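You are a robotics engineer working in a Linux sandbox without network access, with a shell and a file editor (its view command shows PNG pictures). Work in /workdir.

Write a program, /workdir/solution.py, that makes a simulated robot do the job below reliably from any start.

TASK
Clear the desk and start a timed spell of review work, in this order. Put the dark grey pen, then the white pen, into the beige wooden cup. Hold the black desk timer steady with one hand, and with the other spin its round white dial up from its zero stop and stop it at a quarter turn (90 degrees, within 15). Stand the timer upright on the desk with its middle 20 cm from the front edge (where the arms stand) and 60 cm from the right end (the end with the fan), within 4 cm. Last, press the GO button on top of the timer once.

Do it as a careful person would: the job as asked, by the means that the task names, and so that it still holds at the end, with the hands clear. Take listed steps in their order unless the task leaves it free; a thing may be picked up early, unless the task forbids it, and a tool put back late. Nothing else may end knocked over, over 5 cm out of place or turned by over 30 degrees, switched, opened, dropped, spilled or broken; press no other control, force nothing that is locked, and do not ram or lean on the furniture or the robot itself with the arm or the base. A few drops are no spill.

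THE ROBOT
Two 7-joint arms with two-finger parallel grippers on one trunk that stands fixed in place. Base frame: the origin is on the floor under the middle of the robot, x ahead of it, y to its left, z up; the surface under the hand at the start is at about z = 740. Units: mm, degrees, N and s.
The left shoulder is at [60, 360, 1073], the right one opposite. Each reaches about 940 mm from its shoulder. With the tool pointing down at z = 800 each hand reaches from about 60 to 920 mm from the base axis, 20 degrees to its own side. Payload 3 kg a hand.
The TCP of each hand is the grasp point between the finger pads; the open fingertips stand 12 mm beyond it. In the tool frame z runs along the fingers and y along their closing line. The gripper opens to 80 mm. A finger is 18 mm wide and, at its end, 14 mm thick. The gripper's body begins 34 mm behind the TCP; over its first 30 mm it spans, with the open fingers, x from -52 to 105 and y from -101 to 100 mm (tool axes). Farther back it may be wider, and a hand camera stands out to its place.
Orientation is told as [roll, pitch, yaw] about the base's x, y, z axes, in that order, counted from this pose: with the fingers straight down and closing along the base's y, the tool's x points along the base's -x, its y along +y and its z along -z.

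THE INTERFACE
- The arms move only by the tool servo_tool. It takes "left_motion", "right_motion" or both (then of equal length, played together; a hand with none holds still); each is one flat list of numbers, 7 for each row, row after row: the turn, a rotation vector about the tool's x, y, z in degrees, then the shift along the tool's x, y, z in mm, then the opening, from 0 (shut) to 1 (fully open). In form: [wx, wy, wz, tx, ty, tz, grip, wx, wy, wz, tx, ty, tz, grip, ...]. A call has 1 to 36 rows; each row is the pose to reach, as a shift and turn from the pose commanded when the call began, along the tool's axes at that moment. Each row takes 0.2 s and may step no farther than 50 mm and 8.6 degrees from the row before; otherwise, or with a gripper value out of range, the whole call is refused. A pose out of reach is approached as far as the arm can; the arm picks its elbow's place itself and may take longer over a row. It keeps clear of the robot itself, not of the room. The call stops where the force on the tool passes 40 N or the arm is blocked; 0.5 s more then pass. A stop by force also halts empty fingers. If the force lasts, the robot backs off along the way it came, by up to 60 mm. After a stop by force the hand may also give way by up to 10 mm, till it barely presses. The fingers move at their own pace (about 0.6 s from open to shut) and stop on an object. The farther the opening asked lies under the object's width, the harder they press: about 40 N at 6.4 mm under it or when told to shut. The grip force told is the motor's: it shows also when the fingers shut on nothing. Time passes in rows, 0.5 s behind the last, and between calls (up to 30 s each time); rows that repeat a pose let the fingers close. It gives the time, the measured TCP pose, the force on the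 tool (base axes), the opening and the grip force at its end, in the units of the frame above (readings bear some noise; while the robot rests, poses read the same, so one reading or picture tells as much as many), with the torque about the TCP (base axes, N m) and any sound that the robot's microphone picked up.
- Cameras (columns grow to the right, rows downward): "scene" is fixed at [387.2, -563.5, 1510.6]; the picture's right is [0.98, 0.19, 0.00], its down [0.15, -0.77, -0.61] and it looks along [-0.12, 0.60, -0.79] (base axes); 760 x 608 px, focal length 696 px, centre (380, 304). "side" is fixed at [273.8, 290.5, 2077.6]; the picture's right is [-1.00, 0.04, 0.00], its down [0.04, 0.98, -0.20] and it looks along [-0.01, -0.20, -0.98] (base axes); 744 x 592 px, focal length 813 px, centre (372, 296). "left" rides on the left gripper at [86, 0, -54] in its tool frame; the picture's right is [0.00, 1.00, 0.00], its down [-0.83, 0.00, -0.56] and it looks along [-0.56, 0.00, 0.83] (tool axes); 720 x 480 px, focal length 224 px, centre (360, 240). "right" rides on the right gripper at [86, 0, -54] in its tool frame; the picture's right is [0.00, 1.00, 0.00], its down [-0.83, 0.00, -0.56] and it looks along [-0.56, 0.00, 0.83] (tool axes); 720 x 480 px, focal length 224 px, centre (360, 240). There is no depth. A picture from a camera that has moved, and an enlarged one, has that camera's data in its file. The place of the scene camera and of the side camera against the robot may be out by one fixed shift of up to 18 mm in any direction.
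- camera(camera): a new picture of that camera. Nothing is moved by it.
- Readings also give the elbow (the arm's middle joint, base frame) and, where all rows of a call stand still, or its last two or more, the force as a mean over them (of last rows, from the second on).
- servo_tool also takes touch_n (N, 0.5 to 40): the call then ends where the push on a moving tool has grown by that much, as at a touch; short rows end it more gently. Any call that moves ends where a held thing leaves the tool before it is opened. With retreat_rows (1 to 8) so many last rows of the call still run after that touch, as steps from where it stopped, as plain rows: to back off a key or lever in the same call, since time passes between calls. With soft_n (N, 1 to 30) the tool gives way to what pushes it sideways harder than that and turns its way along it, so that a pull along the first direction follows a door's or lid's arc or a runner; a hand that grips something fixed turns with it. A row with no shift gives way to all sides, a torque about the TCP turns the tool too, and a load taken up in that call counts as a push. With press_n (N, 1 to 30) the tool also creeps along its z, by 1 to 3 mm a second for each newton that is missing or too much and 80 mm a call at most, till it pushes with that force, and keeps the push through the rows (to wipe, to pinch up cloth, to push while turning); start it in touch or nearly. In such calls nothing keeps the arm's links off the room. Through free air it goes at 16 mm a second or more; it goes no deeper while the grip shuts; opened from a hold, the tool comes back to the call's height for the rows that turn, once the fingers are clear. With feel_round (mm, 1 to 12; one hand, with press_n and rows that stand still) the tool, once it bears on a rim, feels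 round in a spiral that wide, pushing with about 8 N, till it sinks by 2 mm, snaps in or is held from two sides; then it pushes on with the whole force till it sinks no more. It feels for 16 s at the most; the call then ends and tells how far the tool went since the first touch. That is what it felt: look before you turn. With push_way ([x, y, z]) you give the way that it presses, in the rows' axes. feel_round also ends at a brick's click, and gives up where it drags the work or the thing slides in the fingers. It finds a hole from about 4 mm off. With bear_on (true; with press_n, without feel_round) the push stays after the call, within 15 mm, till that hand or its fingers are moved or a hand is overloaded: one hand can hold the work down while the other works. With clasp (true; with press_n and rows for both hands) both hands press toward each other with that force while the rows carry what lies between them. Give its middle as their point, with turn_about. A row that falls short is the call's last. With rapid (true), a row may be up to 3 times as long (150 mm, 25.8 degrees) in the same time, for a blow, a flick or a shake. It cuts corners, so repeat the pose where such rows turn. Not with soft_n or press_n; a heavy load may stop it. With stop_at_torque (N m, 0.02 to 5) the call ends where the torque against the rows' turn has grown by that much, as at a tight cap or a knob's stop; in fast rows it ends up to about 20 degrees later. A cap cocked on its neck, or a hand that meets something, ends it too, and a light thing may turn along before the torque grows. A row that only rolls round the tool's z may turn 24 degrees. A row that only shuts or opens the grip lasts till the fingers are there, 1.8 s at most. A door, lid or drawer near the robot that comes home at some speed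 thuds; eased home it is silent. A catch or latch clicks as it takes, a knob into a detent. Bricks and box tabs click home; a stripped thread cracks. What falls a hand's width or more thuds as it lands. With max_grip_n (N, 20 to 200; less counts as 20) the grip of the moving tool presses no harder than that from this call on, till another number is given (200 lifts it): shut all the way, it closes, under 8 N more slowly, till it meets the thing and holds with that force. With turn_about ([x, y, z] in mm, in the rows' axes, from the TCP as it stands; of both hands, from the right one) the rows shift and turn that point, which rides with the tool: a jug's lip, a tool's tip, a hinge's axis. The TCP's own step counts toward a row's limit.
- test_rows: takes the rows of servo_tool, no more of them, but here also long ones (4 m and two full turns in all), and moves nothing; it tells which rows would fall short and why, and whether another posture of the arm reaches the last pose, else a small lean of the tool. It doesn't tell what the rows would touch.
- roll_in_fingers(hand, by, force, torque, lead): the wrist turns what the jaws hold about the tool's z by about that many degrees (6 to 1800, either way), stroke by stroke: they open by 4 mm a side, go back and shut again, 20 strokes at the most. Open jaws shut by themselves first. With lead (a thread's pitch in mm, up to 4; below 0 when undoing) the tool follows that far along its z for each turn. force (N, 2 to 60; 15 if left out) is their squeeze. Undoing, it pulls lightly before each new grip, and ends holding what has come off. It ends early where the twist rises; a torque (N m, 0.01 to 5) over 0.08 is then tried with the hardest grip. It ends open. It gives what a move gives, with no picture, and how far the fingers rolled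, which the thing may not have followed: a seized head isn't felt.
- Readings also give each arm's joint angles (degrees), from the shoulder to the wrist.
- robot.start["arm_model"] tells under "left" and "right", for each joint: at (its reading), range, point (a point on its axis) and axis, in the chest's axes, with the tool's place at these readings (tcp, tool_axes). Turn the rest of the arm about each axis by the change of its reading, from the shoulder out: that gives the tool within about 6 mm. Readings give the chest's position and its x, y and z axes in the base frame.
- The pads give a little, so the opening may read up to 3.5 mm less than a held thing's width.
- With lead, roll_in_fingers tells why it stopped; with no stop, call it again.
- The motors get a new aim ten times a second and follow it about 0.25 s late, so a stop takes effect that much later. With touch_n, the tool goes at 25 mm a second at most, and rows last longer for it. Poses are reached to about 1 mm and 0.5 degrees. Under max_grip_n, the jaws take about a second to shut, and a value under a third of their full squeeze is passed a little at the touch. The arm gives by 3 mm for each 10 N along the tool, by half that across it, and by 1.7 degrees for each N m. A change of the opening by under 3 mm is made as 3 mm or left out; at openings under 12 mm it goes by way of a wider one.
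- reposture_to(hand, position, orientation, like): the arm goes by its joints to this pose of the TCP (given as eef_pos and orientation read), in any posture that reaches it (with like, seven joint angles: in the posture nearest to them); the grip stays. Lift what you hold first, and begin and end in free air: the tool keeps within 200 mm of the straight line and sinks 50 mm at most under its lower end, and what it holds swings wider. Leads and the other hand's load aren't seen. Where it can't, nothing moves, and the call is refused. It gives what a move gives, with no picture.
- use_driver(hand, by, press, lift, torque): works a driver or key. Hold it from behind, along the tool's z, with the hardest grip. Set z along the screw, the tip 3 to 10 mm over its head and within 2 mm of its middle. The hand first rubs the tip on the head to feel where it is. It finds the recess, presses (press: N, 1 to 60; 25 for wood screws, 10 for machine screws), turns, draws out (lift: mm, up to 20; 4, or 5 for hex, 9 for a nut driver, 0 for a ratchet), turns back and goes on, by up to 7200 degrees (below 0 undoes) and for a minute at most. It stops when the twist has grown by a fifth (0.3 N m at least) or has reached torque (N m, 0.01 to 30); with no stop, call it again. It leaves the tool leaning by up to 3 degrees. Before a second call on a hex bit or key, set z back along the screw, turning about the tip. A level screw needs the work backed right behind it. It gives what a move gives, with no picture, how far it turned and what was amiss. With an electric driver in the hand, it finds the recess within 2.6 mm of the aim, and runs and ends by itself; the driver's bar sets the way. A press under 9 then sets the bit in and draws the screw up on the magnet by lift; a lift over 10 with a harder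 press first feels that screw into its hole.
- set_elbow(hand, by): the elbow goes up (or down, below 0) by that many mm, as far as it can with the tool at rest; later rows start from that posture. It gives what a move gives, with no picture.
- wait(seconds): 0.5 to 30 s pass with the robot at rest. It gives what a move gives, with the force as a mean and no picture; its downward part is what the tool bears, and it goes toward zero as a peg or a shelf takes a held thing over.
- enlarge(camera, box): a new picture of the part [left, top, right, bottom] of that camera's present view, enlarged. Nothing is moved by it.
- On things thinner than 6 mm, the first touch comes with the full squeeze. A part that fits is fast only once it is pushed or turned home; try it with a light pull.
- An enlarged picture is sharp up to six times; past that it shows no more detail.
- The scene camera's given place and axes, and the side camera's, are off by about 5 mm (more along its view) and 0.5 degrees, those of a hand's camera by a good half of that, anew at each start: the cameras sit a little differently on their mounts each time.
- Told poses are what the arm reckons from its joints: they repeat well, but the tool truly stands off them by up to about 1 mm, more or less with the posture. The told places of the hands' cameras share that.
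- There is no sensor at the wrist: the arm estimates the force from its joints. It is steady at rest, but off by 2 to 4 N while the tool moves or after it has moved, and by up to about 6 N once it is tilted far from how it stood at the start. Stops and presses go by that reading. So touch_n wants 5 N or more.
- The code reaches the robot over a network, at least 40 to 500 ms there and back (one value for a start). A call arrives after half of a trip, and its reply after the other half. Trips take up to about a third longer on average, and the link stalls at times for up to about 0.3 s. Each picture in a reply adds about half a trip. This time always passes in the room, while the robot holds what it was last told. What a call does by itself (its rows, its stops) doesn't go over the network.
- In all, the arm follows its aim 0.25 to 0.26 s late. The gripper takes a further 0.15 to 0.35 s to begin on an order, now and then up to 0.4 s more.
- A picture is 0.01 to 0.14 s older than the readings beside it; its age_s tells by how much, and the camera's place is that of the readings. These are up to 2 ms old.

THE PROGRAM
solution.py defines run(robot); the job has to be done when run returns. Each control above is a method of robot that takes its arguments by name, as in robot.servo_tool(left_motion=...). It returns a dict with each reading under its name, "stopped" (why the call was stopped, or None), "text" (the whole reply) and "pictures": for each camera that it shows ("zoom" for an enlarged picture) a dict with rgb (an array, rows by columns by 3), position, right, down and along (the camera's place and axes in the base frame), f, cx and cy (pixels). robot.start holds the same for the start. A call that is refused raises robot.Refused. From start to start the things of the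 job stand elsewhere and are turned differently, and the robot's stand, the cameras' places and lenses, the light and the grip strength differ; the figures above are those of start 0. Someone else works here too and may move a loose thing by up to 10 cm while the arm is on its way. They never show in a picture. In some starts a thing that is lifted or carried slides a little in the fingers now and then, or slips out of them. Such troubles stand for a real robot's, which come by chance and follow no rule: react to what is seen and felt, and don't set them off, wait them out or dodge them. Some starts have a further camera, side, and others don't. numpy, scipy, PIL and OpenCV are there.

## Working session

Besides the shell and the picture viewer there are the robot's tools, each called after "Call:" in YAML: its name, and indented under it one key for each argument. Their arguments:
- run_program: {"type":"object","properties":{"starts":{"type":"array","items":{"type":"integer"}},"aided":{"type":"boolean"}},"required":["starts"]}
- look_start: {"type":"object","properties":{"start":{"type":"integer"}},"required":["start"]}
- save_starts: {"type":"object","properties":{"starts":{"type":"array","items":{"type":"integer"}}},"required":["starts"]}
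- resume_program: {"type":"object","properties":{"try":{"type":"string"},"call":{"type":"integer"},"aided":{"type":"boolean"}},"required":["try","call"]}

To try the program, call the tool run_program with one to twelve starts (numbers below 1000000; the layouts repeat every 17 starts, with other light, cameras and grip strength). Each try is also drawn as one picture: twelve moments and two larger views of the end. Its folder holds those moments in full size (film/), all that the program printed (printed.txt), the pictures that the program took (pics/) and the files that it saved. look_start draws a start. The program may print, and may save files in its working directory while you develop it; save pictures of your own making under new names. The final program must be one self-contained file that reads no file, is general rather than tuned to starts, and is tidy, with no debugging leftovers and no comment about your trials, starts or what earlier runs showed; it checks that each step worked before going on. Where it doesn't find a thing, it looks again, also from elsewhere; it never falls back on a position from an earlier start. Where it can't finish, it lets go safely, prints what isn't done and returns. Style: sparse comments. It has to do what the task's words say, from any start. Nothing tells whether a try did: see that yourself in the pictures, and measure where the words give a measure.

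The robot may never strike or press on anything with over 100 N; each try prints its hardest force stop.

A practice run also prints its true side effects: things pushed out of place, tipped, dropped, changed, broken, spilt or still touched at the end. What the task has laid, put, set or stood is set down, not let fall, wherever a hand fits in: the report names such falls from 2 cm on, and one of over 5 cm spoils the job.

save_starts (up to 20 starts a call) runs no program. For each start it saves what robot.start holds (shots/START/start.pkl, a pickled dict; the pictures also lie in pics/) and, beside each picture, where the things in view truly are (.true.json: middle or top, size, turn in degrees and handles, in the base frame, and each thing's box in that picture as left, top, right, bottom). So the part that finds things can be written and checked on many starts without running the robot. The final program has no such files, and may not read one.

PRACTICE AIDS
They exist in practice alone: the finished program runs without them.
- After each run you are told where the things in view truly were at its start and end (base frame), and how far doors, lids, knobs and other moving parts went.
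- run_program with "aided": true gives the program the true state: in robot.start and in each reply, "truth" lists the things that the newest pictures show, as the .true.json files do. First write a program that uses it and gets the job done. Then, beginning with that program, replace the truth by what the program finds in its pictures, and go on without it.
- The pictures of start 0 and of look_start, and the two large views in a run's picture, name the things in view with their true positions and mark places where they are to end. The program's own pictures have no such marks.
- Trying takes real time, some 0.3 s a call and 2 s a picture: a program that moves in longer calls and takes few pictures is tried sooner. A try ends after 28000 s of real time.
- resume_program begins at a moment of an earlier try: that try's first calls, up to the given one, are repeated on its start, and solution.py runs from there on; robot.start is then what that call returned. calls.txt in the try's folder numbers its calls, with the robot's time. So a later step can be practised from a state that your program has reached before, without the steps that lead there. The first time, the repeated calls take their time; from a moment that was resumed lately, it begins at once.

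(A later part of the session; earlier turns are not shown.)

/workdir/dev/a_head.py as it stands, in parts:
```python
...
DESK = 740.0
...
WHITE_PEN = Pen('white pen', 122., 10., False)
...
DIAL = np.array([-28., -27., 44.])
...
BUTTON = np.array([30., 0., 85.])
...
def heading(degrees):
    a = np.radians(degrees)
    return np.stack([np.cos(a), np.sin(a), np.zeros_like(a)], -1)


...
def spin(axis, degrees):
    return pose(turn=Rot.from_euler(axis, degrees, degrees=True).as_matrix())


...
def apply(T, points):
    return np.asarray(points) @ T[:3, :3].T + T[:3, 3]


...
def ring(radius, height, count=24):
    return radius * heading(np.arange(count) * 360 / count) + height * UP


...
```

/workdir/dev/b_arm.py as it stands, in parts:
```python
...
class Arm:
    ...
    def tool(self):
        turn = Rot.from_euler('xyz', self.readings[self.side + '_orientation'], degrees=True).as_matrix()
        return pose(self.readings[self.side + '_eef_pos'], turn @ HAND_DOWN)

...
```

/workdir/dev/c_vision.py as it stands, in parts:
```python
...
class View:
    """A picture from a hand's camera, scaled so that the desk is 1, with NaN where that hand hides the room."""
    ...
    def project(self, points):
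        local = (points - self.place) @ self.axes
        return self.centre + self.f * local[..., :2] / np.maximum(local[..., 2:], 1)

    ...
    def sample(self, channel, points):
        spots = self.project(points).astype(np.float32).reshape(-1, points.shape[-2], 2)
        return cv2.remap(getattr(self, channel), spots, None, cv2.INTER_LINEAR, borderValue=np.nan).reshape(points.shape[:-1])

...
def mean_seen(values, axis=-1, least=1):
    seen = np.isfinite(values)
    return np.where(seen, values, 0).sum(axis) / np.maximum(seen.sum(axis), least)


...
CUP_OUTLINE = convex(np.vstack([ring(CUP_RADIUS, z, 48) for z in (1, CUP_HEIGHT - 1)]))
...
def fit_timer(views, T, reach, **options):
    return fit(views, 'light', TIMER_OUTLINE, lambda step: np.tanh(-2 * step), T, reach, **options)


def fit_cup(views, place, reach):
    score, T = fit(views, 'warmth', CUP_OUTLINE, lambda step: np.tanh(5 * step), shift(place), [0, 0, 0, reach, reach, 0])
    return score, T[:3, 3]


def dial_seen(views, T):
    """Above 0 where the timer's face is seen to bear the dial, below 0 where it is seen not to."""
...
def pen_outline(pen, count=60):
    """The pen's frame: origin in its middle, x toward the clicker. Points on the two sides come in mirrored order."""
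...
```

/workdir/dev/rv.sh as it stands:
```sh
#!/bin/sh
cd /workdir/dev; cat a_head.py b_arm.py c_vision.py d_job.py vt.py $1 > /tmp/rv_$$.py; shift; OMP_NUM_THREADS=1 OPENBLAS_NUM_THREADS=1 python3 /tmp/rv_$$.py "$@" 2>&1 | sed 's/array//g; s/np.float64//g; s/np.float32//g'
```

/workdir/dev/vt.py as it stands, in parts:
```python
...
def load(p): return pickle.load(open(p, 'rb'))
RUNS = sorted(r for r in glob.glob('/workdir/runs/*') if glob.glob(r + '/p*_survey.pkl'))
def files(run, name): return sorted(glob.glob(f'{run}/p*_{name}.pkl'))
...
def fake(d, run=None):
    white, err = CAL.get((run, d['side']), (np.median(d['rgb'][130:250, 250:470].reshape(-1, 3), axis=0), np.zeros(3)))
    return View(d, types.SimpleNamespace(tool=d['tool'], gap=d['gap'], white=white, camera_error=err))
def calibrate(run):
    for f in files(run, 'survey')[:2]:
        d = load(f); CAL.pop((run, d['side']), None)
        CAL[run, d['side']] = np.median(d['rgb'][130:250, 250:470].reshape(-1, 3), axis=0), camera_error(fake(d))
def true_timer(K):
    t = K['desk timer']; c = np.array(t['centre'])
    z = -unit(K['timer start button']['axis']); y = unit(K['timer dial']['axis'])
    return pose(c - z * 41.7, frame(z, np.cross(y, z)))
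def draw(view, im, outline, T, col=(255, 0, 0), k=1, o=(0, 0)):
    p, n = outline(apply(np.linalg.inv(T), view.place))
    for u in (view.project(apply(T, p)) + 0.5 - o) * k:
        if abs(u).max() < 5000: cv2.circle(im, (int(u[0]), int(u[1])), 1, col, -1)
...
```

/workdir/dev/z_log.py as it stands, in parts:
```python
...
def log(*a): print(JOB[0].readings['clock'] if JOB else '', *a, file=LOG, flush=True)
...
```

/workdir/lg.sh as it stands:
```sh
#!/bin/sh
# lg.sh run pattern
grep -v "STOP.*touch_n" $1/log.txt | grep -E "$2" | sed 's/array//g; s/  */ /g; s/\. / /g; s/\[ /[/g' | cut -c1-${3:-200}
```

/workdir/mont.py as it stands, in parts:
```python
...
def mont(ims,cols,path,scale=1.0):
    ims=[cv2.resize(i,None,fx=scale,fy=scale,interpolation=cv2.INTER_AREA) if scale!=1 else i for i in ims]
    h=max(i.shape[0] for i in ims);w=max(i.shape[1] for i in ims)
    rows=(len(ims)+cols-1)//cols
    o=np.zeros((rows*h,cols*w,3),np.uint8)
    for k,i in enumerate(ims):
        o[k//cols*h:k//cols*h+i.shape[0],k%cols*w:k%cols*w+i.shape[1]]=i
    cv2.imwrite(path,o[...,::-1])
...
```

```bash
cd /workdir
sh lg.sh runs/014_start0 "." 150
```

```text
0.0 > put_in_cup dark grey pen
4.2 q1 camera_error [-0.4 3.5 -0.9]
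4.2 q2 camera_error [3 1 -5.3]
4.2 q2 find_desk (np.float64(288.0), np.float64(-652.0))
4.2 q2 find_timer 0.72 [313.9 9 740 ] -101 up 1.0 [-0 -0 -179.3 -1.4 1.9 -0.3]
4.2 q2 find_cup 0.60 [431 -277.5] [-1 -0.5]
4.2 q3 fit_lying_pen 135.0 0.70 [447.3 328 ] 147 [2.8 0.6 0 0.2]
4.2 q3 fit_lying_pen 122.0 0.40 [436.6 323.5] 148 [230.6 -350.5 0 56.9]
4.2 q4 fit_lying_pen 135.0 0.23 [434.3 -102.5] 92 
4.2 q4 fit_lying_pen 122.0 0.93 [443.2 -98.2] 91 [-2.1 2.8 0 0 ]
4.2 q4 find_clutter 253
4.2 > take_pen dark grey pen left (24, 30) 
15.1 q5 fit_lying_pen 135.0 0.75 [448.9 327.4] 147 [1.2 0.2 0 0.4]
17.0 q6 fit_lying_pen 135.0 0.77 [449.1 326.8] 147 [0.6 0.7 0 0.3]
24.0 q7 fit_held_pen 0.54 [0.9 0.3 0.5] [1.4 -1 0.8]
26.4 > insert_pen left
26.4 q8 fit_held_pen 0.57 [-0 0.3 -0 ] [1.1 -0.7 1.4]
32.7 q9 fit_held_pen 0.52 [-0 2.6 -0 ] [0.6 2 1.5]
32.7 q10 fit_cup 0.00 [-15.1 -7.3] [-16.1 -7.8]
41.9 q12 find_timer 0.72 [313.9 9.1 740 ] -101 up 1.0 [-0 -0 -179.1 -1.3 1.9 -0.3]
41.9 q12 find_cup 0.60 [431 -277.4] [-1 -0.4]
41.9 > insert_pen left
41.9 q13 fit_held_pen 0.60 [-0 -3.4 0 ] [1.8 -0.3 1.6]
50.3 q14 fit_held_pen 0.55 [0 2.7 0 ] [0.7 2.3 1.3]
50.3 q15 fit_cup 0.01 [-14.5 -9.8] [-15.5 -10.1]
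57.1 q17 find_timer 0.70 [313.9 8.9 740 ] -102 up 1.0 [-0 -0 -179.5 -1.5 1.8 -0.3]
57.1 q17 find_cup 0.59 [431.3 -277.5] [-0.7 -0.5]
57.1 > insert_pen left
57.1 q18 fit_held_pen 0.59 [-0 -2 -0.] [2 -0.6 0.3]
65.2 q19 fit_held_pen 0.50 [-0 2 -0.] [1.2 1.8 0.1]
65.2 q20 fit_cup 0.01 [-13.3 -12.6] [-14 -13.1]
72.0 q22 find_timer 0.73 [313.7 9.3 740 ] -102 up 1.0 [-0 -0 -179.5 -1.2 2.1 -0.3]
72.0 q22 find_cup 0.61 [430.8 -277.4] [-1.2 -0.4]
72.0 > insert_pen left
72.0 q23 fit_held_pen 0.64 [-6.3 -2.2 9.6] [0.4 -0.7 -0.6]
80.0 q24 fit_held_pen 0.64 [-2.3 2.1 3.1] [-0.1 2.6 0 ]
80.0 q25 fit_cup 0.41 [1.1 -2.1] [-0.1 -2.5]
84.2 q26 fit_cup 0.55 [0.3 -0.2] [0.2 -2.7]
87.5 q27 fit_cup 0.35 [0.3 -0.1] [0.2 -2.6]
90.8 q28 fit_cup 0.45 [0.4 -0.4] [0.3 -2.9]
95.9 > look_into_cup dark grey pen
104.4 q29 fit_cup 0.44 [-1.5 4 ] [-1.6 1.5]
104.4 q29 fit_pen_in_cup 0.44 [[0.0, 0.0, 6.0], [-28.0, -23.0, 136.0]]
104.4 > put_in_cup white pen
110.3 q31 find_timer 0.72 [313.8 9 740 ] -101 up 1.0 [-0 -0 -179.3 -1.4 1.9 -0.3]
110.3 q31 find_cup 0.60 [431 -277.4] [-1 -0.4]
110.3 q32 fit_lying_pen 122.0 0.93 [443.4 -97.3] 91 [-1.3 2.7 0 0.1]
110.3 q32 find_clutter 259
110.3 > take_pen white pen right (24, 18) 
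120.9 q33 fit_lying_pen 122.0 0.94 [446.4 -93.2] 91 [2.8 -0.5 0 0.2]
122.8 q34 fit_lying_pen 122.0 0.90 [446.3 -93.7] 91 [2.3 -0.4 0 0 ]
129.4 q35 fit_held_pen 0.50 [-1.4 0.2 -0.5] [0.7 0.6 0.2]
131.8 > insert_pen right
131.8 q36 fit_held_pen 0.41 [-0 0.4 0 ] [1 0.4 0.4]
141.7 q37 fit_held_pen 0.47 [0 -1.2 -0 ] [0.4 -0.7 0.8]
141.7 q38 fit_cup 0.00 [-22 -22.] [-23 -22.4]
153.1 q40 find_timer 0.69 [313.8 9.4 740 ] -101 up 1.0 [-0 -0 -179.3 -1.1 2 -0.3]
153.1 q40 find_cup 0.59 [431 -277.1] [-1 -0.1]
153.1 > insert_pen right
153.1 q41 fit_held_pen 0.42 [-0 0.2 0 ] [0 0.1 0.5]
162.7 q42 fit_held_pen 0.44 [-0 -0.6 -0 ] [0.8 -0.3 0.2]
162.7 q43 fit_cup 0.00 [-22 -22.] [-23 -22.1]
171.7 q45 find_timer 0.70 [314.6 9.1 740 ] 78 up 1.0 [0 0 0.4 -1.2 1.2 -0.3]
171.7 q45 find_cup 0.60 [431.2 -277.6] [-0.8 -0.6]
171.7 > insert_pen right
171.7 q46 fit_held_pen 0.43 [-2.3 1.1 6.2] [0.6 -0.4 -2.1]
181.7 q47 fit_held_pen 0.46 [1.2 -1 -3.1] [1.9 -0.8 -4.1]
181.7 q48 fit_cup 0.01 [-10.4 -18 ] [-11.2 -18.6]
190.5 q50 find_timer 0.71 [313.6 9 740 ] -101 up 1.0 [-0 -0 -179.3 -1.5 2.2 -0.3]
190.5 q50 find_cup 0.59 [431 -277.4] [-1 -0.4]
190.5 > insert_pen right
190.5 q51 fit_held_pen 0.40 [-0 0.2 0 ] [1.4 -0.5 -2.9]
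200.2 q52 fit_held_pen 0.48 [-0 0.4 0 ] [0.9 -0.1 -4.3]
200.2 q53 fit_cup 0.01 [-20 -18.9] [-21.1 -19.3]
209.0 q55 find_timer 0.71 [313.7 9.3 740 ] -102 up 1.0 [-0 -0 -179.5 -1.2 2.1 -0.3]
209.0 q55 find_cup 0.58 [431 -277.1] [-1 -0.1]
209.0 > insert_pen right
209.0 q56 fit_held_pen 0.45 [-0 0.1 0 ] [0.7 0.4 -4.8]
218.9 q57 fit_held_pen 0.47 [-0 -0.7 -0 ] [0.8 -1 -4.7]
218.9 q58 fit_cup 0.01 [-19.8 -17.4] [-20.8 -17.5]
227.8 q60 find_timer 0.70 [313.7 9.4 740 ] -101 up 1.0 [-0 -0 -179.3 -1.1 2.1 -0.3]
227.8 q60 find_cup 0.59 [431.2 -277.4] [-0.8 -0.4]
227.8 TROUBLE put_in_cup the pen does not go in [([370.1, 270.1, 1129.9]), ([369.4, -350.7, 1129.8])] [80.0, 8.4]
227.8 > let_go
231.6 > lay_pen_down right
231.6 q61 fit_held_pen 0.43 [-0 0.5 0 ] [0.4 0.2 -4.6]
254.1 > put_in_cup white pen
263.9 q63 find_timer 0.64 [313.7 9.3 740 ] 78 up 1.0 [0 0 -0.2 -1.2 2.1 -0.3]
263.9 q63 find_cup 0.57 [430.4 -278.1] [-1.6 -1.1]
263.9 q64 fit_lying_pen 122.0 0.91 [437.8 247.4] 0 [-1.2 0.4 0 0.4]
263.9 q64 find_clutter 268
263.9 > take_pen white pen left (24, 30) 
273.7 q65 fit_lying_pen 122.0 0.91 [440.1 246.6] 0 [1.1 -0.4 0 0.4]
275.6 q66 fit_lying_pen 122.0 0.87 [439.6 246.3] 0 [0.6 -0.7 0 0.4]
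282.4 q67 fit_held_pen 0.50 [2.2 0.1 1.3] [1.7 -0.9 1 ]
282.4 STOP servo_tool stopped in row 7 (left hand): the held thing left the tool; the commanded pose is now the [([475.9, 246.7, 855.7])]
285.0 TROUBLE take_pen it slipped out of the fingers [([475.9, 246.7, 855.7]), ([338.2, -719.8, 1140 ])] [0.0, 80.0]
285.0 > let_go
286.8 > lay_pen_down left
286.8 TROUBLE lay_pen_down the pen is no longer in the fingers [([475.8, 246.7, 855.6]), ([338.2, -719.8, 1140 ])] [0.0, 80.0]
289.7 > put_in_cup white pen
294.4 q69 find_timer 0.63 [313.9 8.9 740 ] 78 up 1.0 [0 0 0.1 -1.5 1.8 -0.3]
294.4 q69 find_cup 0.58 [430.8 -277.4] [-1.2 -0.4]
294.4 q70 fit_lying_pen 122.0 0.88 [458.5 203.1] -35 [-1.3 -0.8 0 -0.1]
294.4 q70 find_clutter 244
294.4 > take_pen white pen right (24, 30) 
306.3 q71 fit_lying_pen 122.0 0.94 [463 203.4] -35 [2.3 2.1 0 0.2]
308.2 q72 fit_lying_pen 122.0 0.89 [463.2 202.6] -35 [2.8 1.5 0 -0 ]
315.2 q73 fit_held_pen 0.44 [-2.2 -0.2 -1.2] [0.1 -1 0 ]
317.6 > insert_pen right
317.6 q74 fit_held_pen 0.50 [-0 -0.1 0 ] [0.7 -2 0.2]
323.3 q75 fit_held_pen 0.51 [4.4 0.6 -8.7] [1.8 -0.3 -3.8]
323.3 > insert_pen right
323.3 q76 fit_held_pen 0.52 [0 -0.1 0 ] [1.8 -0.4 -3.8]
326.2 q77 fit_held_pen 0.43 [0 0.1 -0 ] [1.2 -0.7 -4.1]
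326.2 q78 fit_cup 0.02 [-10.5 -12.1] [-11.7 -12.4]
337.1 q80 find_timer 0.64 [313.9 8.8 740 ] 78 up 1.0 [0 0 0.1 -1.6 1.8 -0.3]
337.1 q80 find_cup 0.57 [430.4 -277.3] [-1.6 -0.3]
337.1 > insert_pen right
337.1 q81 fit_held_pen 0.38 [-0 0.1 -0 ] [-0.8 0.3 -3.9]
347.0 q82 fit_held_pen 0.47 [1.8 -0.3 -4.5] [0.5 -0.9 -5.7]
347.0 q83 fit_cup 0.01 [-6 -8.3] [-7.7 -8.6]
356.0 q85 find_timer 0.66 [314 8.6 740 ] 78 up 1.0 [0 0 -0.1 -1.8 1.7 -0.3]
356.0 q85 find_cup 0.59 [430.7 -277.3] [-1.3 -0.3]
356.0 > insert_pen right
356.0 q86 fit_held_pen 0.23 [-0 -0.8 0 ] [1.6 -0.7 -8.2]
365.9 q87 fit_held_pen 0.41 [0 1.3 -0 ] [1.5 -0.8 -7.8]
365.9 q88 fit_cup 0.00 [-15.5 -5.6] [-16.8 -5.9]
374.7 q90 find_timer 0.62 [313.7 9 740 ] 78 up 1.0 [0 0 0 -1.4 2 -0.3]
374.7 q90 find_cup 0.57 [430.7 -277.3] [-1.3 -0.3]
374.7 > insert_pen right
374.7 q91 fit_held_pen 0.27 [-0 -1.3 0 ] [1.6 -0 -7.8]
384.4 q92 fit_held_pen 0.40 [0 0.8 -0 ] [2.4 -0 -7.8]
384.4 q93 fit_cup 0.03 [-18.9 -13.1] [-20.2 -13.4]
393.2 q95 find_timer 0.64 [313.9 8.8 740 ] 78 up 1.0 [0 0 -0.1 -1.6 1.8 -0.3]
393.2 q95 find_cup 0.58 [430.7 -277.2] [-1.3 -0.2]
393.2 TROUBLE put_in_cup the pen does not go in [([400.2, 349.8, 1160.2]), ([389.7, -419.8, 1160.1])] [80.0, 8.6]
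393.2 > let_go
396.9 > lay_pen_down right
396.9 q96 fit_held_pen 0.24 [-0 -0.7 0 ] [1 -0.2 -8.1]
417.6 > put_in_cup white pen
424.8 q98 find_timer 0.70 [313.9 9 740 ] 79 up 1.0 [0 0 0.7 -1.5 1.9 -0.3]
424.8 q98 find_cup 0.59 [431.2 -277.6] [-0.8 -0.6]
424.8 q99 fit_lying_pen 122.0 0.76 [383.4 249.5] 149 [2.5 0.9 0 0.2]
424.8 q99 find_clutter 252
424.8 > take_pen white pen left (24, 30) 
434.0 q100 fit_lying_pen 122.0 0.90 [385 249.8] 150 [1.3 -0.2 0 0.5]
436.0 q101 fit_lying_pen 122.0 0.94 [384.8 249.4] 150 [1.3 0.2 0 0.5]
442.4 q102 fit_held_pen 0.33 [0 2.3 -0 ] [0.3 2.5 0.2]
444.9 > insert_pen left
444.9 q103 fit_held_pen 0.35 [0 -2.4 0 ] [0.7 -0.6 0.9]
450.7 q104 fit_held_pen 0.37 [-0 2.1 -0 ] [0.4 1.3 0.2]
450.7 q105 fit_cup 0.17 [2.2 -1.8] [1.4 -2.3]
459.5 q107 find_timer 0.72 [313.8 9.4 740 ] -101 up 1.0 [-0 -0 -179.3 -1.1 2 -0.3]
459.5 q107 find_cup 0.59 [431 -277.4] [-1 -0.4]
459.5 > insert_pen left
459.5 q108 fit_held_pen 0.47 [0 -1.9 0 ] [2 0.3 -0.8]
459.5 STOP servo_tool stopped in row 7 (left hand): the held thing left the tool; the commanded pose is now the [([432.9, 123.3, 1147.2])]
464.3 TROUBLE insert_pen it slipped out of the fingers [([432.9, 123.3, 1147.2]), ([369.8, -349.9, 1130.1])] [0.0, 79.8]
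464.3 > let_go
466.0 > lay_pen_down left
466.0 TROUBLE lay_pen_down the pen is no longer in the fingers [([432.7, 123.3, 1147.4]), ([369.7, -350 , 1130.3])] [0.0, 79.8]
468.1 > put_in_cup white pen
472.1 q110 find_timer 0.65 [313.9 8.8 740 ] 78 up 1.0 [0 0 -0.1 -1.6 1.8 -0.3]
472.1 q110 find_cup 0.57 [430.8 -277.9] [-1.2 -0.9]
472.1 q111 fit_lying_pen 122.0 0.38 [635.5 -506.5] 174 [-288.1 616.6 0 20.9]
472.1 q112 fit_lying_pen 122.0 0.80 [412.7 137.2] 153 [1.3 0.4 0 -0.4]
472.1 q112 find_clutter 269
472.1 > take_pen white pen right (24, 30) 
483.2 q113 fit_lying_pen 122.0 0.95 [413.5 138.4] 153 [1 -1 0 0.3]
485.1 q114 fit_lying_pen 122.0 0.84 [413.4 138.7] 153 [1.3 -1.2 0 -0.3]
491.9 q115 fit_held_pen 0.35 [0.4 -0.4 0.2] [2 -0.1 1.1]
494.3 > insert_pen right
494.3 q116 fit_held_pen 0.39 [-0 -0 -0.] [1.7 0.1 0.4]
502.9 q117 fit_held_pen 0.53 [-0 0 -0.] [3.3 -0.8 -0.7]
502.9 q118 fit_cup 0.26 [3.7 3.4] [2.5 2.5]
507.2 q119 fit_cup 0.53 [0.4 -0.5] [2.9 2 ]
510.4 q120 fit_cup 0.29 [0.6 0 ] [3.1 2.5]
513.7 q121 fit_cup 0.42 [0.4 -0.5] [2.9 2 ]
518.7 > look_into_cup white pen
533.7 q122 fit_cup 0.41 [-3.3 -5.5] [-0.8 -3 ]
533.7 q122 fit_pen_in_cup 0.45 [[-4.0, 7.0, 6.0], [-28.0, -17.0, 123.0]]
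533.7 > tend_timer
544.9 q124 find_timer 0.65 [314.1 9.2 740 ] 78 up 1.0 [0 0 -0.2 -1.2 1.7 -0.3]
544.9 q124 find_cup 0.55 [430.8 -278.4] [-1.2 -1.4]
544.9 q124 find_clutter 268
544.9 > take_timer left 
554.5 q125 fit_timer 0.67 [1.1 0.3] [0 0 0.1 -2.3 2 -0.3]
556.4 q126 fit_timer 0.69 [0.5 0 ] [0 0 0.1 -2.3 1.5 -0.3]
559.5 q127 fit_timer 0.60 [0.6 0 ] [0 0 0.1 -2.8 1.7 -0.3]
561.8 q128 fit_held_timer 0.62 [1.8 1.1] [0.8 0.5 0.2 -3.1 2.8 0.1]
561.8 > carry left 
567.6 q129 fit_held_timer 0.73 [1.3 1.6] [1.5 0.5 -0.3 -2 2.2 0.4]
567.6 > turn_dial left right 
573.8 q130 fit_held_timer 0.71 [1.6 1.8] [1.5 1.3 0.1 -2.9 1.9 0.1]
580.3 q132 fit_dial 0.57 [3.7 1.3 -2 ] [0.1 0.2 -0.3 1.8 1.1 -1.2]
580.3 q132 dial_angle -6.0 0.0
595.1 q133 fit_held_timer 0.72 [1.2 1.5] [1.1 0.5 0.4 -2.2 1.9 0.3]
601.1 q135 fit_dial 0.52 [3.3 2.9 -1.1] [-0.3 0.1 0.1 1.4 2.7 -0.1]
601.1 q135 dial_angle 92.0 93.0
607.4 > carry left 
607.4 TROUBLE carry there is no way to carry the timer [([389.7, -0.2, 811.6]), ([339 , -720.2, 1139.4])] [44.9, 39.9]
607.4 > let_go
609.6 q136 fit_held_timer 0.71 [1.3 0.8] [0.3 0.5 0.5 -2.3 0.9 0 ]
609.6 > set_down_timer left
612.8 q137 fit_held_timer 0.69 [2.3 2.6] [2.2 1.5 0 -3.6 2.7 -0.6]
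621.3 > tend_timer
627.6 q139 find_timer 0.73 [397.1 -67.1 740 ] 39 up 1.0 [0 0 0.4 -2.2 0.3 -0.3]
627.6 q139 find_cup 0.56 [430.7 -276.9] [-1.3 0.1]
627.6 q139 find_clutter 242
627.6 > take_timer left 
636.9 q140 fit_timer 0.81 [0.4 0.3] [0 0 0.1 -2.4 0.6 -0.3]
638.9 q141 fit_timer 0.80 [0.5 0 ] [0 0 0 -3 0.6 -0.3]
642.0 q142 fit_timer 0.72 [0.6 0 ] [0 0 -0 -3.2 0.1 -0.3]
644.2 q143 fit_held_timer 0.81 [0.5 1.2] [-0 0.6 -0.1 -2.9 0.6 0.2]
644.2 > carry left 
647.9 q144 fit_held_timer 0.82 [1.3 1.4] [1.1 0.9 0.3 -3.1 1.6 0.3]
647.9 > set_down_timer left
650.7 q145 fit_held_timer 0.81 [15.5 0.6] [0.3 0.1 -0.3 -2 1.3 0.4]
655.2 > tend_timer
660.9 q147 find_timer 0.72 [488.9 -50.6 740 ] 41 up 1.0 [0 0 0.4 -2 0.9 -0.3]
660.9 q147 find_cup 0.56 [430.7 -277.2] [-1.3 -0.2]
660.9 q147 find_clutter 246
660.9 > look_at_dial
669.6 q148 fit_timer 0.86 [3.2 0.5] [0 0 -0 -0.5 -1.9 -0.3]
669.6 q149 fit_dial 0.84 [-0 0 0.1] [0 0 -0 -0.5 -1.9 -0.2]
669.6 q149 dial_angle 95.0 93.0
669.6 > press_go
672.4 q150 fit_timer 0.65 [1 0.6] [0 0 -0.6 -1 -1 -0.3]
674.4 q151 fit_timer 0.56 [0.3 0.1] [0 0 -0.8 -1 -0.7 -0.3]
679.6 > tend_timer
685.8 q153 find_timer 0.77 [489.3 -50.5 740 ] 41 up 1.0 [0 0 0.2 -2.2 -0 -0.3]
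685.8 q153 find_cup 0.57 [430.4 -277.4] [-1.6 -0.4]
685.8 q153 find_clutter 246
```

```bash
cd /workdir; cat >> dev/vt.py <<'EOF'
def Q(run, n): 
    d = load(glob.glob(f'/workdir/runs/{run}/q{n:03d}_*.pkl')[0]); return d, qview(d)
def qview(d):
    return View(d, types.SimpleNamespace(tool=d['tool'], gap=d['gap'], white=d['white'] if d['white'] is not None else np.median(d['rgb'][130:250, 250:470], axis=(0, 1)), camera_error=d['error']))
EOF
cat > dev/v17.py <<'EOF'
ims=[]
for n in (10,26,86,87,39,40):
    d,v=Q('014_start0',n); im=d['rgb'].copy()
    if n in (86,87): draw(v,im,pen_outline(WHITE_PEN,12),v.tool@np.linalg.inv(d['load'][1]))
    ims.append(im)
mont(ims,2,'/workdir/v/a.png')
EOF
sh dev/rv.sh v17.py
```

```text
(no output)
```

View /workdir/v/a.png

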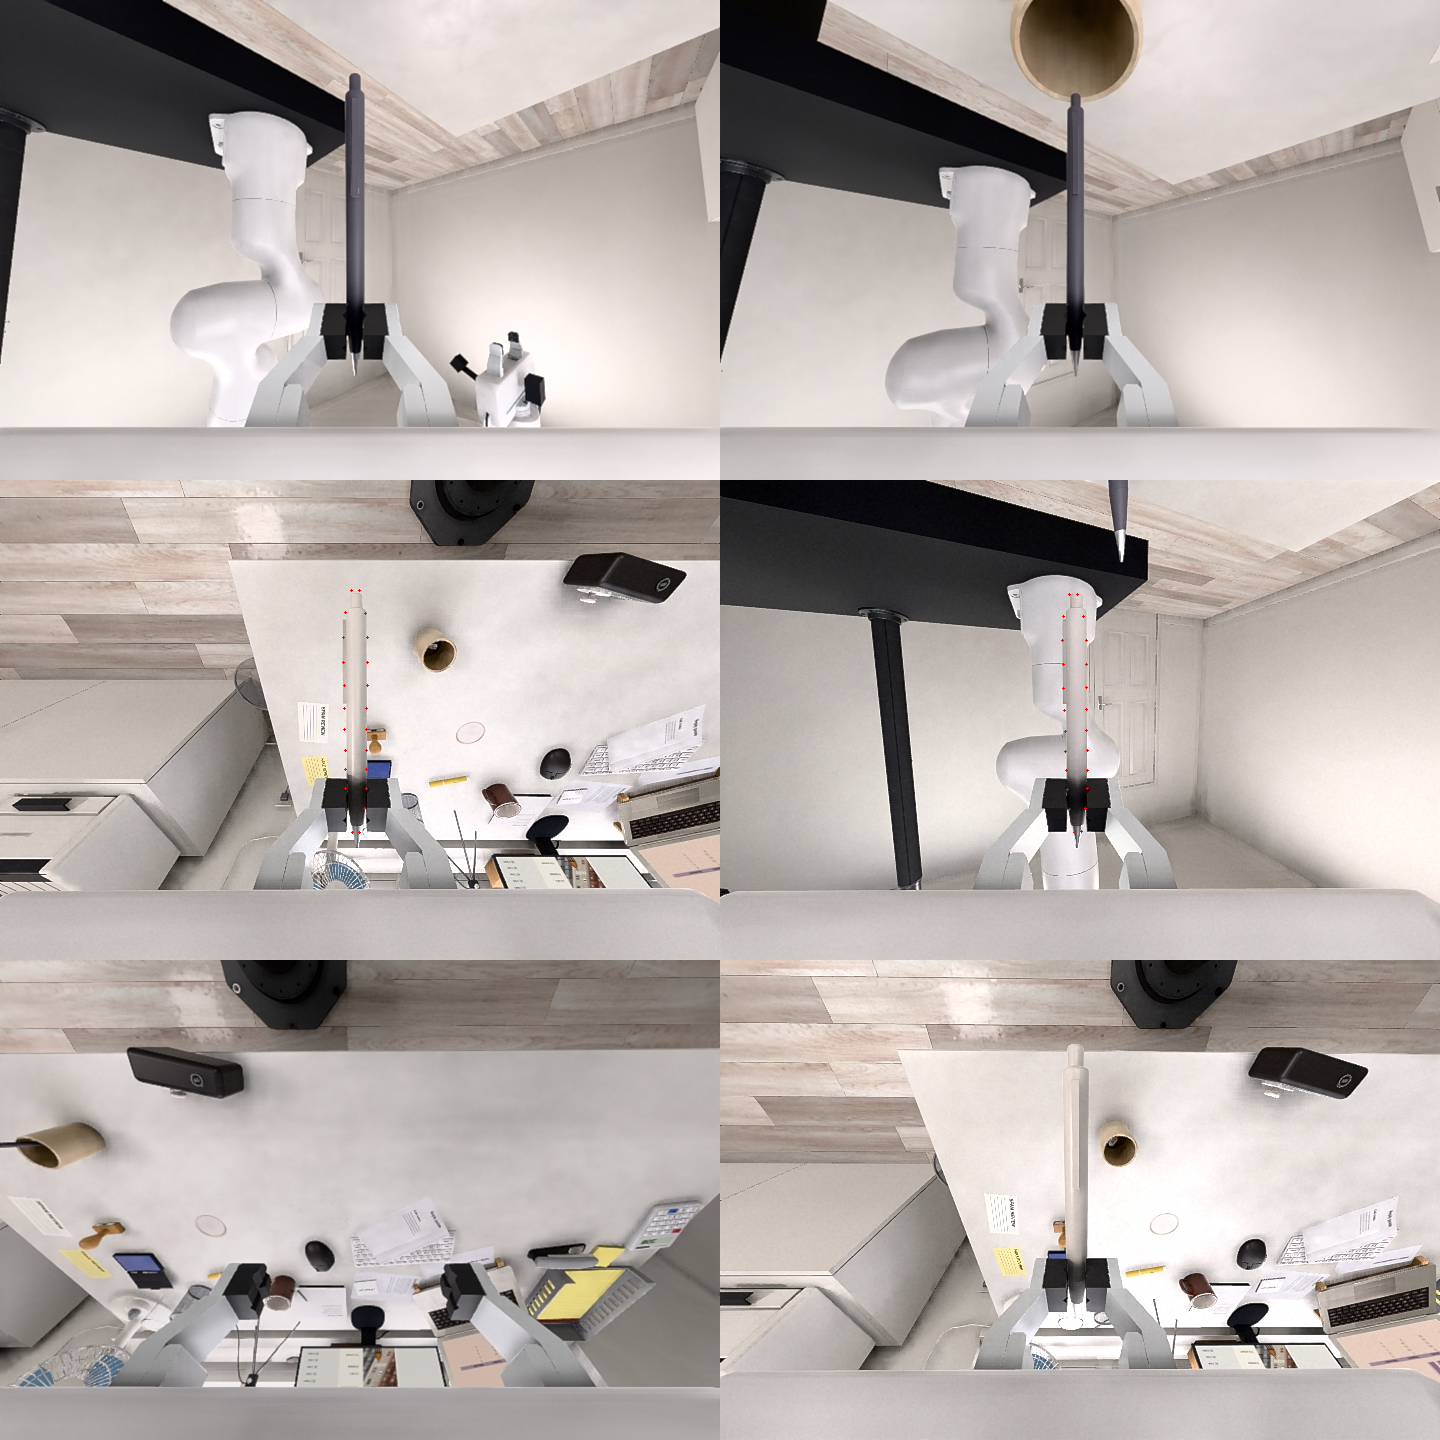

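```bash
cd /workdir; cat > dev/v17.py <<'EOF'
ims=[]
for n in (26,27,28,119,120,121):
    d,v=Q('014_start0',n); ims.append(d['rgb'][:420,190:530])
for run in (RUNS[-1],RUNS[-2]):
    for f in files(run,'cupcheck')[-3:]: ims.append(load(f)['rgb'][:420,190:530])
mont(ims,6,'/workdir/v/a.png',0.75)
EOF
sh dev/rv.sh v17.py
```

```text
(no output)
```

View /workdir/v/a.png

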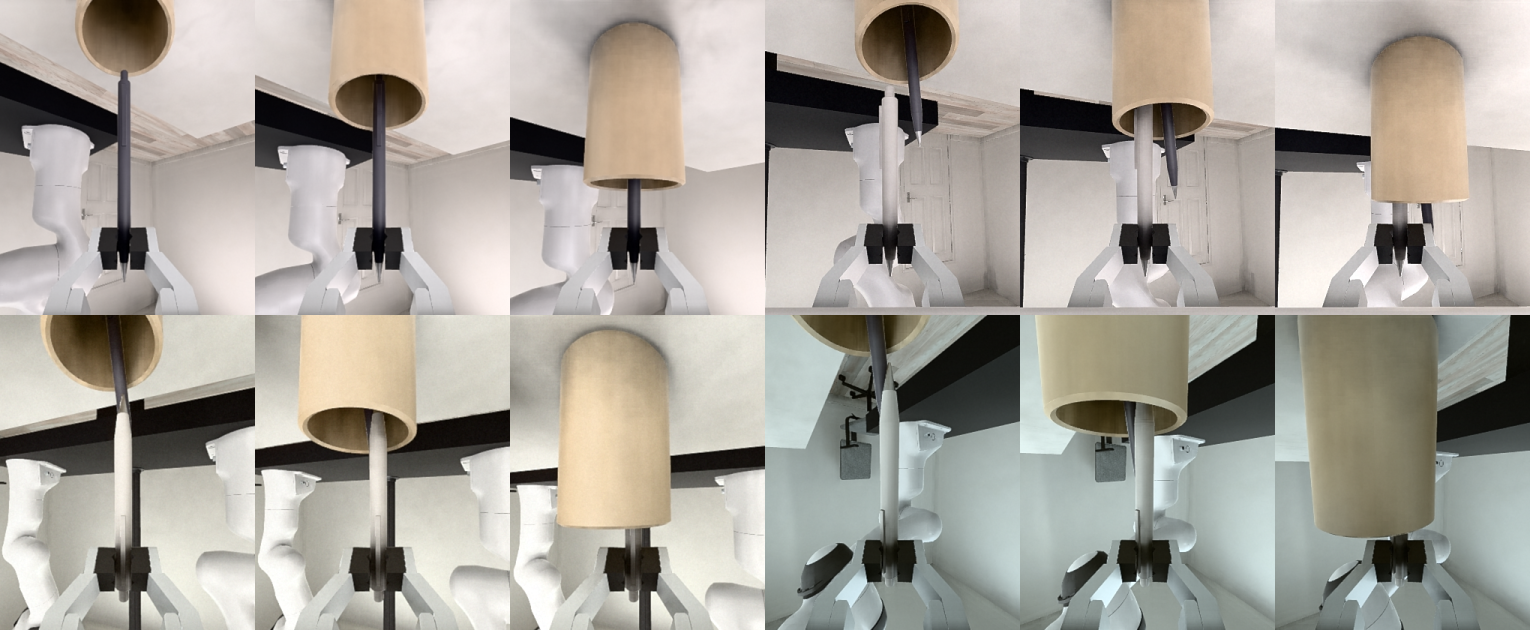

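```bash
cd /workdir; cat > dev/v18.py <<'EOF'
rng=np.random.default_rng(0); R={}
for run in RUNS:
    calibrate(run)
    for f in files(run,'cupcheck'):
        d=load(f); v=fake(d,run); cup=np.array([*d['truth']['wooden pen cup']['centre'][:2],DESK])
        pts=CUP_OUTLINE(v.place-cup)[0]; vis=np.isfinite(v.sample('light',cup+pts)).mean()
        st=1 if d['tool'][2,3]>DESK+175 else 2 if d['tool'][2,3]>DESK+135 else 3
        c0=cup+rng.uniform(-4,4,3)*[1,1,0]; s,c=fit_cup([v],c0,12); row=[vis*100,s*100,np.linalg.norm(c-c0),np.linalg.norm(c-cup)]
        miss=0
        for k in range(6):
            c0=cup+heading(rng.uniform(0,360))*rng.uniform(25,70); s,c=fit_cup([v],c0,12); miss+= s>0.15 and np.linalg.norm(c-c0)<11
        R.setdefault(st,[]).append(row+[miss])
for st,r in R.items():
    r=np.array(r); print(st,len(r),'min',r.min(0),'med',np.median(r,0),'max',r.max(0),'missed',r[:,4].sum()/6/len(r)*100); print(r[np.argsort(r[:,1])[:4]])
EOF
sh dev/rv.sh v18.py
cat > dev/v19.py <<'EOF'
KNOB=np.vstack([[DIAL[0],y,DIAL[2]]+ring(4,0,4)[:,[0,2,1]] for y in (-34,-40)])
GO=BUTTON+np.vstack([ring(r,0,12) for r in (3,6,9)])
R=[]
sets=[]
for run in RUNS:
    calibrate(run); fs=files(run,'survey')
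    for k in sorted({0,len(fs)-2}):
        ds=[load(f) for f in fs[k:k+2]]; sets.append((run[-10:],[fake(d,run) for d in ds],true_timer(ds[1]['truth'])))
for n in (1,39,62,97):
    (a,va),(b,vb)=Q('014_start0',n),Q('014_start0',n+1); sets.append(('14',[va,vb],true_timer(b['truth'])))
ims=[]
for name,vs,T in sets:
    T=fit_timer(vs,T,[0,0,5,8,8,0])[1]; F=T@spin('z',180)
    go=lambda T:np.array([mean_seen(v.sample('light',apply(T,GO))) for v in vs])
    R.append([100*(dial_seen(vs,T)-dial_seen(vs,F)),*(100*(go(T)-go(F)))])
    if abs(R[-1][0])<8:
        for v in vs:
            u=v.project(apply(T,[0,0,50])).astype(int); im=(v.rgb*180).clip(0,255).astype(np.uint8); o=np.maximum(u-[70,50],0); ims.append(cv2.resize(im[o[1]:o[1]+100,o[0]:o[0]+140],None,fx=2.5,fy=2.5))
R=np.array(R); print(R[np.argsort(R[:,0])][:14]); print(R.min(0),np.median(R,0),np.sort(R[:,1:].sum(1))[:8])
mont(ims[:12],4,'/workdir/v/a.png')
EOF
sh dev/rv.sh v19.py
```

```text
1 32 min [32.  35.8  0.5  1.1  0. ] med [44.  54.7  4.1  2.8  0. ] max [100.   72.   10.8   7.1   1. ] missed 3.6458333333333335
[[49.  35.8 10.8  7.1  1. ]
 [62.  38.5  4.9  2.5  1. ]
 [55.  40.7  1.   2.   0. ]
 [46.  42.5  4.   2.9  0. ]]
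2 32 min [51.  28.4  1.1  0.6  0. ] med [64.  38.3  3.3  2.4  0. ] max [100.   57.4   7.6   6.3   2. ] missed 2.083333333333333
[[60.  28.4  6.5  3.3  0. ]
 [74.  29.4  2.7  2.8  0. ]
 [72.  29.8  1.2  1.2  0. ]
 [68.  30.4  2.6  2.   0. ]]
3 32 min [72.  23.2  0.6  0.7  0. ] med [100.   39.6   3.3   2.7   0. ] max [100.   62.9   6.9   4.6   2. ] missed 6.770833333333333
[[84.  23.2  1.9  2.2  0. ]
 [89.  25.   3.7  3.4  0. ]
 [85.  28.7  1.9  3.   0. ]
 [91.  31.   1.3  2.8  1. ]]
[[-8.6  7.  19.6]
 [-0.2  0.4  9.1]
 [-0.1 -0.1 13.7]
 [-0.  -0.1 12.2]
 [ 0.6 -4.9 11.8]
 [ 1.7  6.  13.1]
 [ 4.5  8.5  1.9]
 [ 4.6 13.9  9. ]
 [ 5.2 12.6  4. ]
 [ 5.8  6.4 12.4]
 [ 9.8 10.7 26.7]
 [10.  12.5  0. ]
 [10.4  8.8 10.1]
 [11.2 19.  12. ]]
[-8.6 -4.9  0. ] [17.5 16.1 15.9] [ 6.9  9.5 10.4 12.1 12.5 13.7 14.5 16.6]
```

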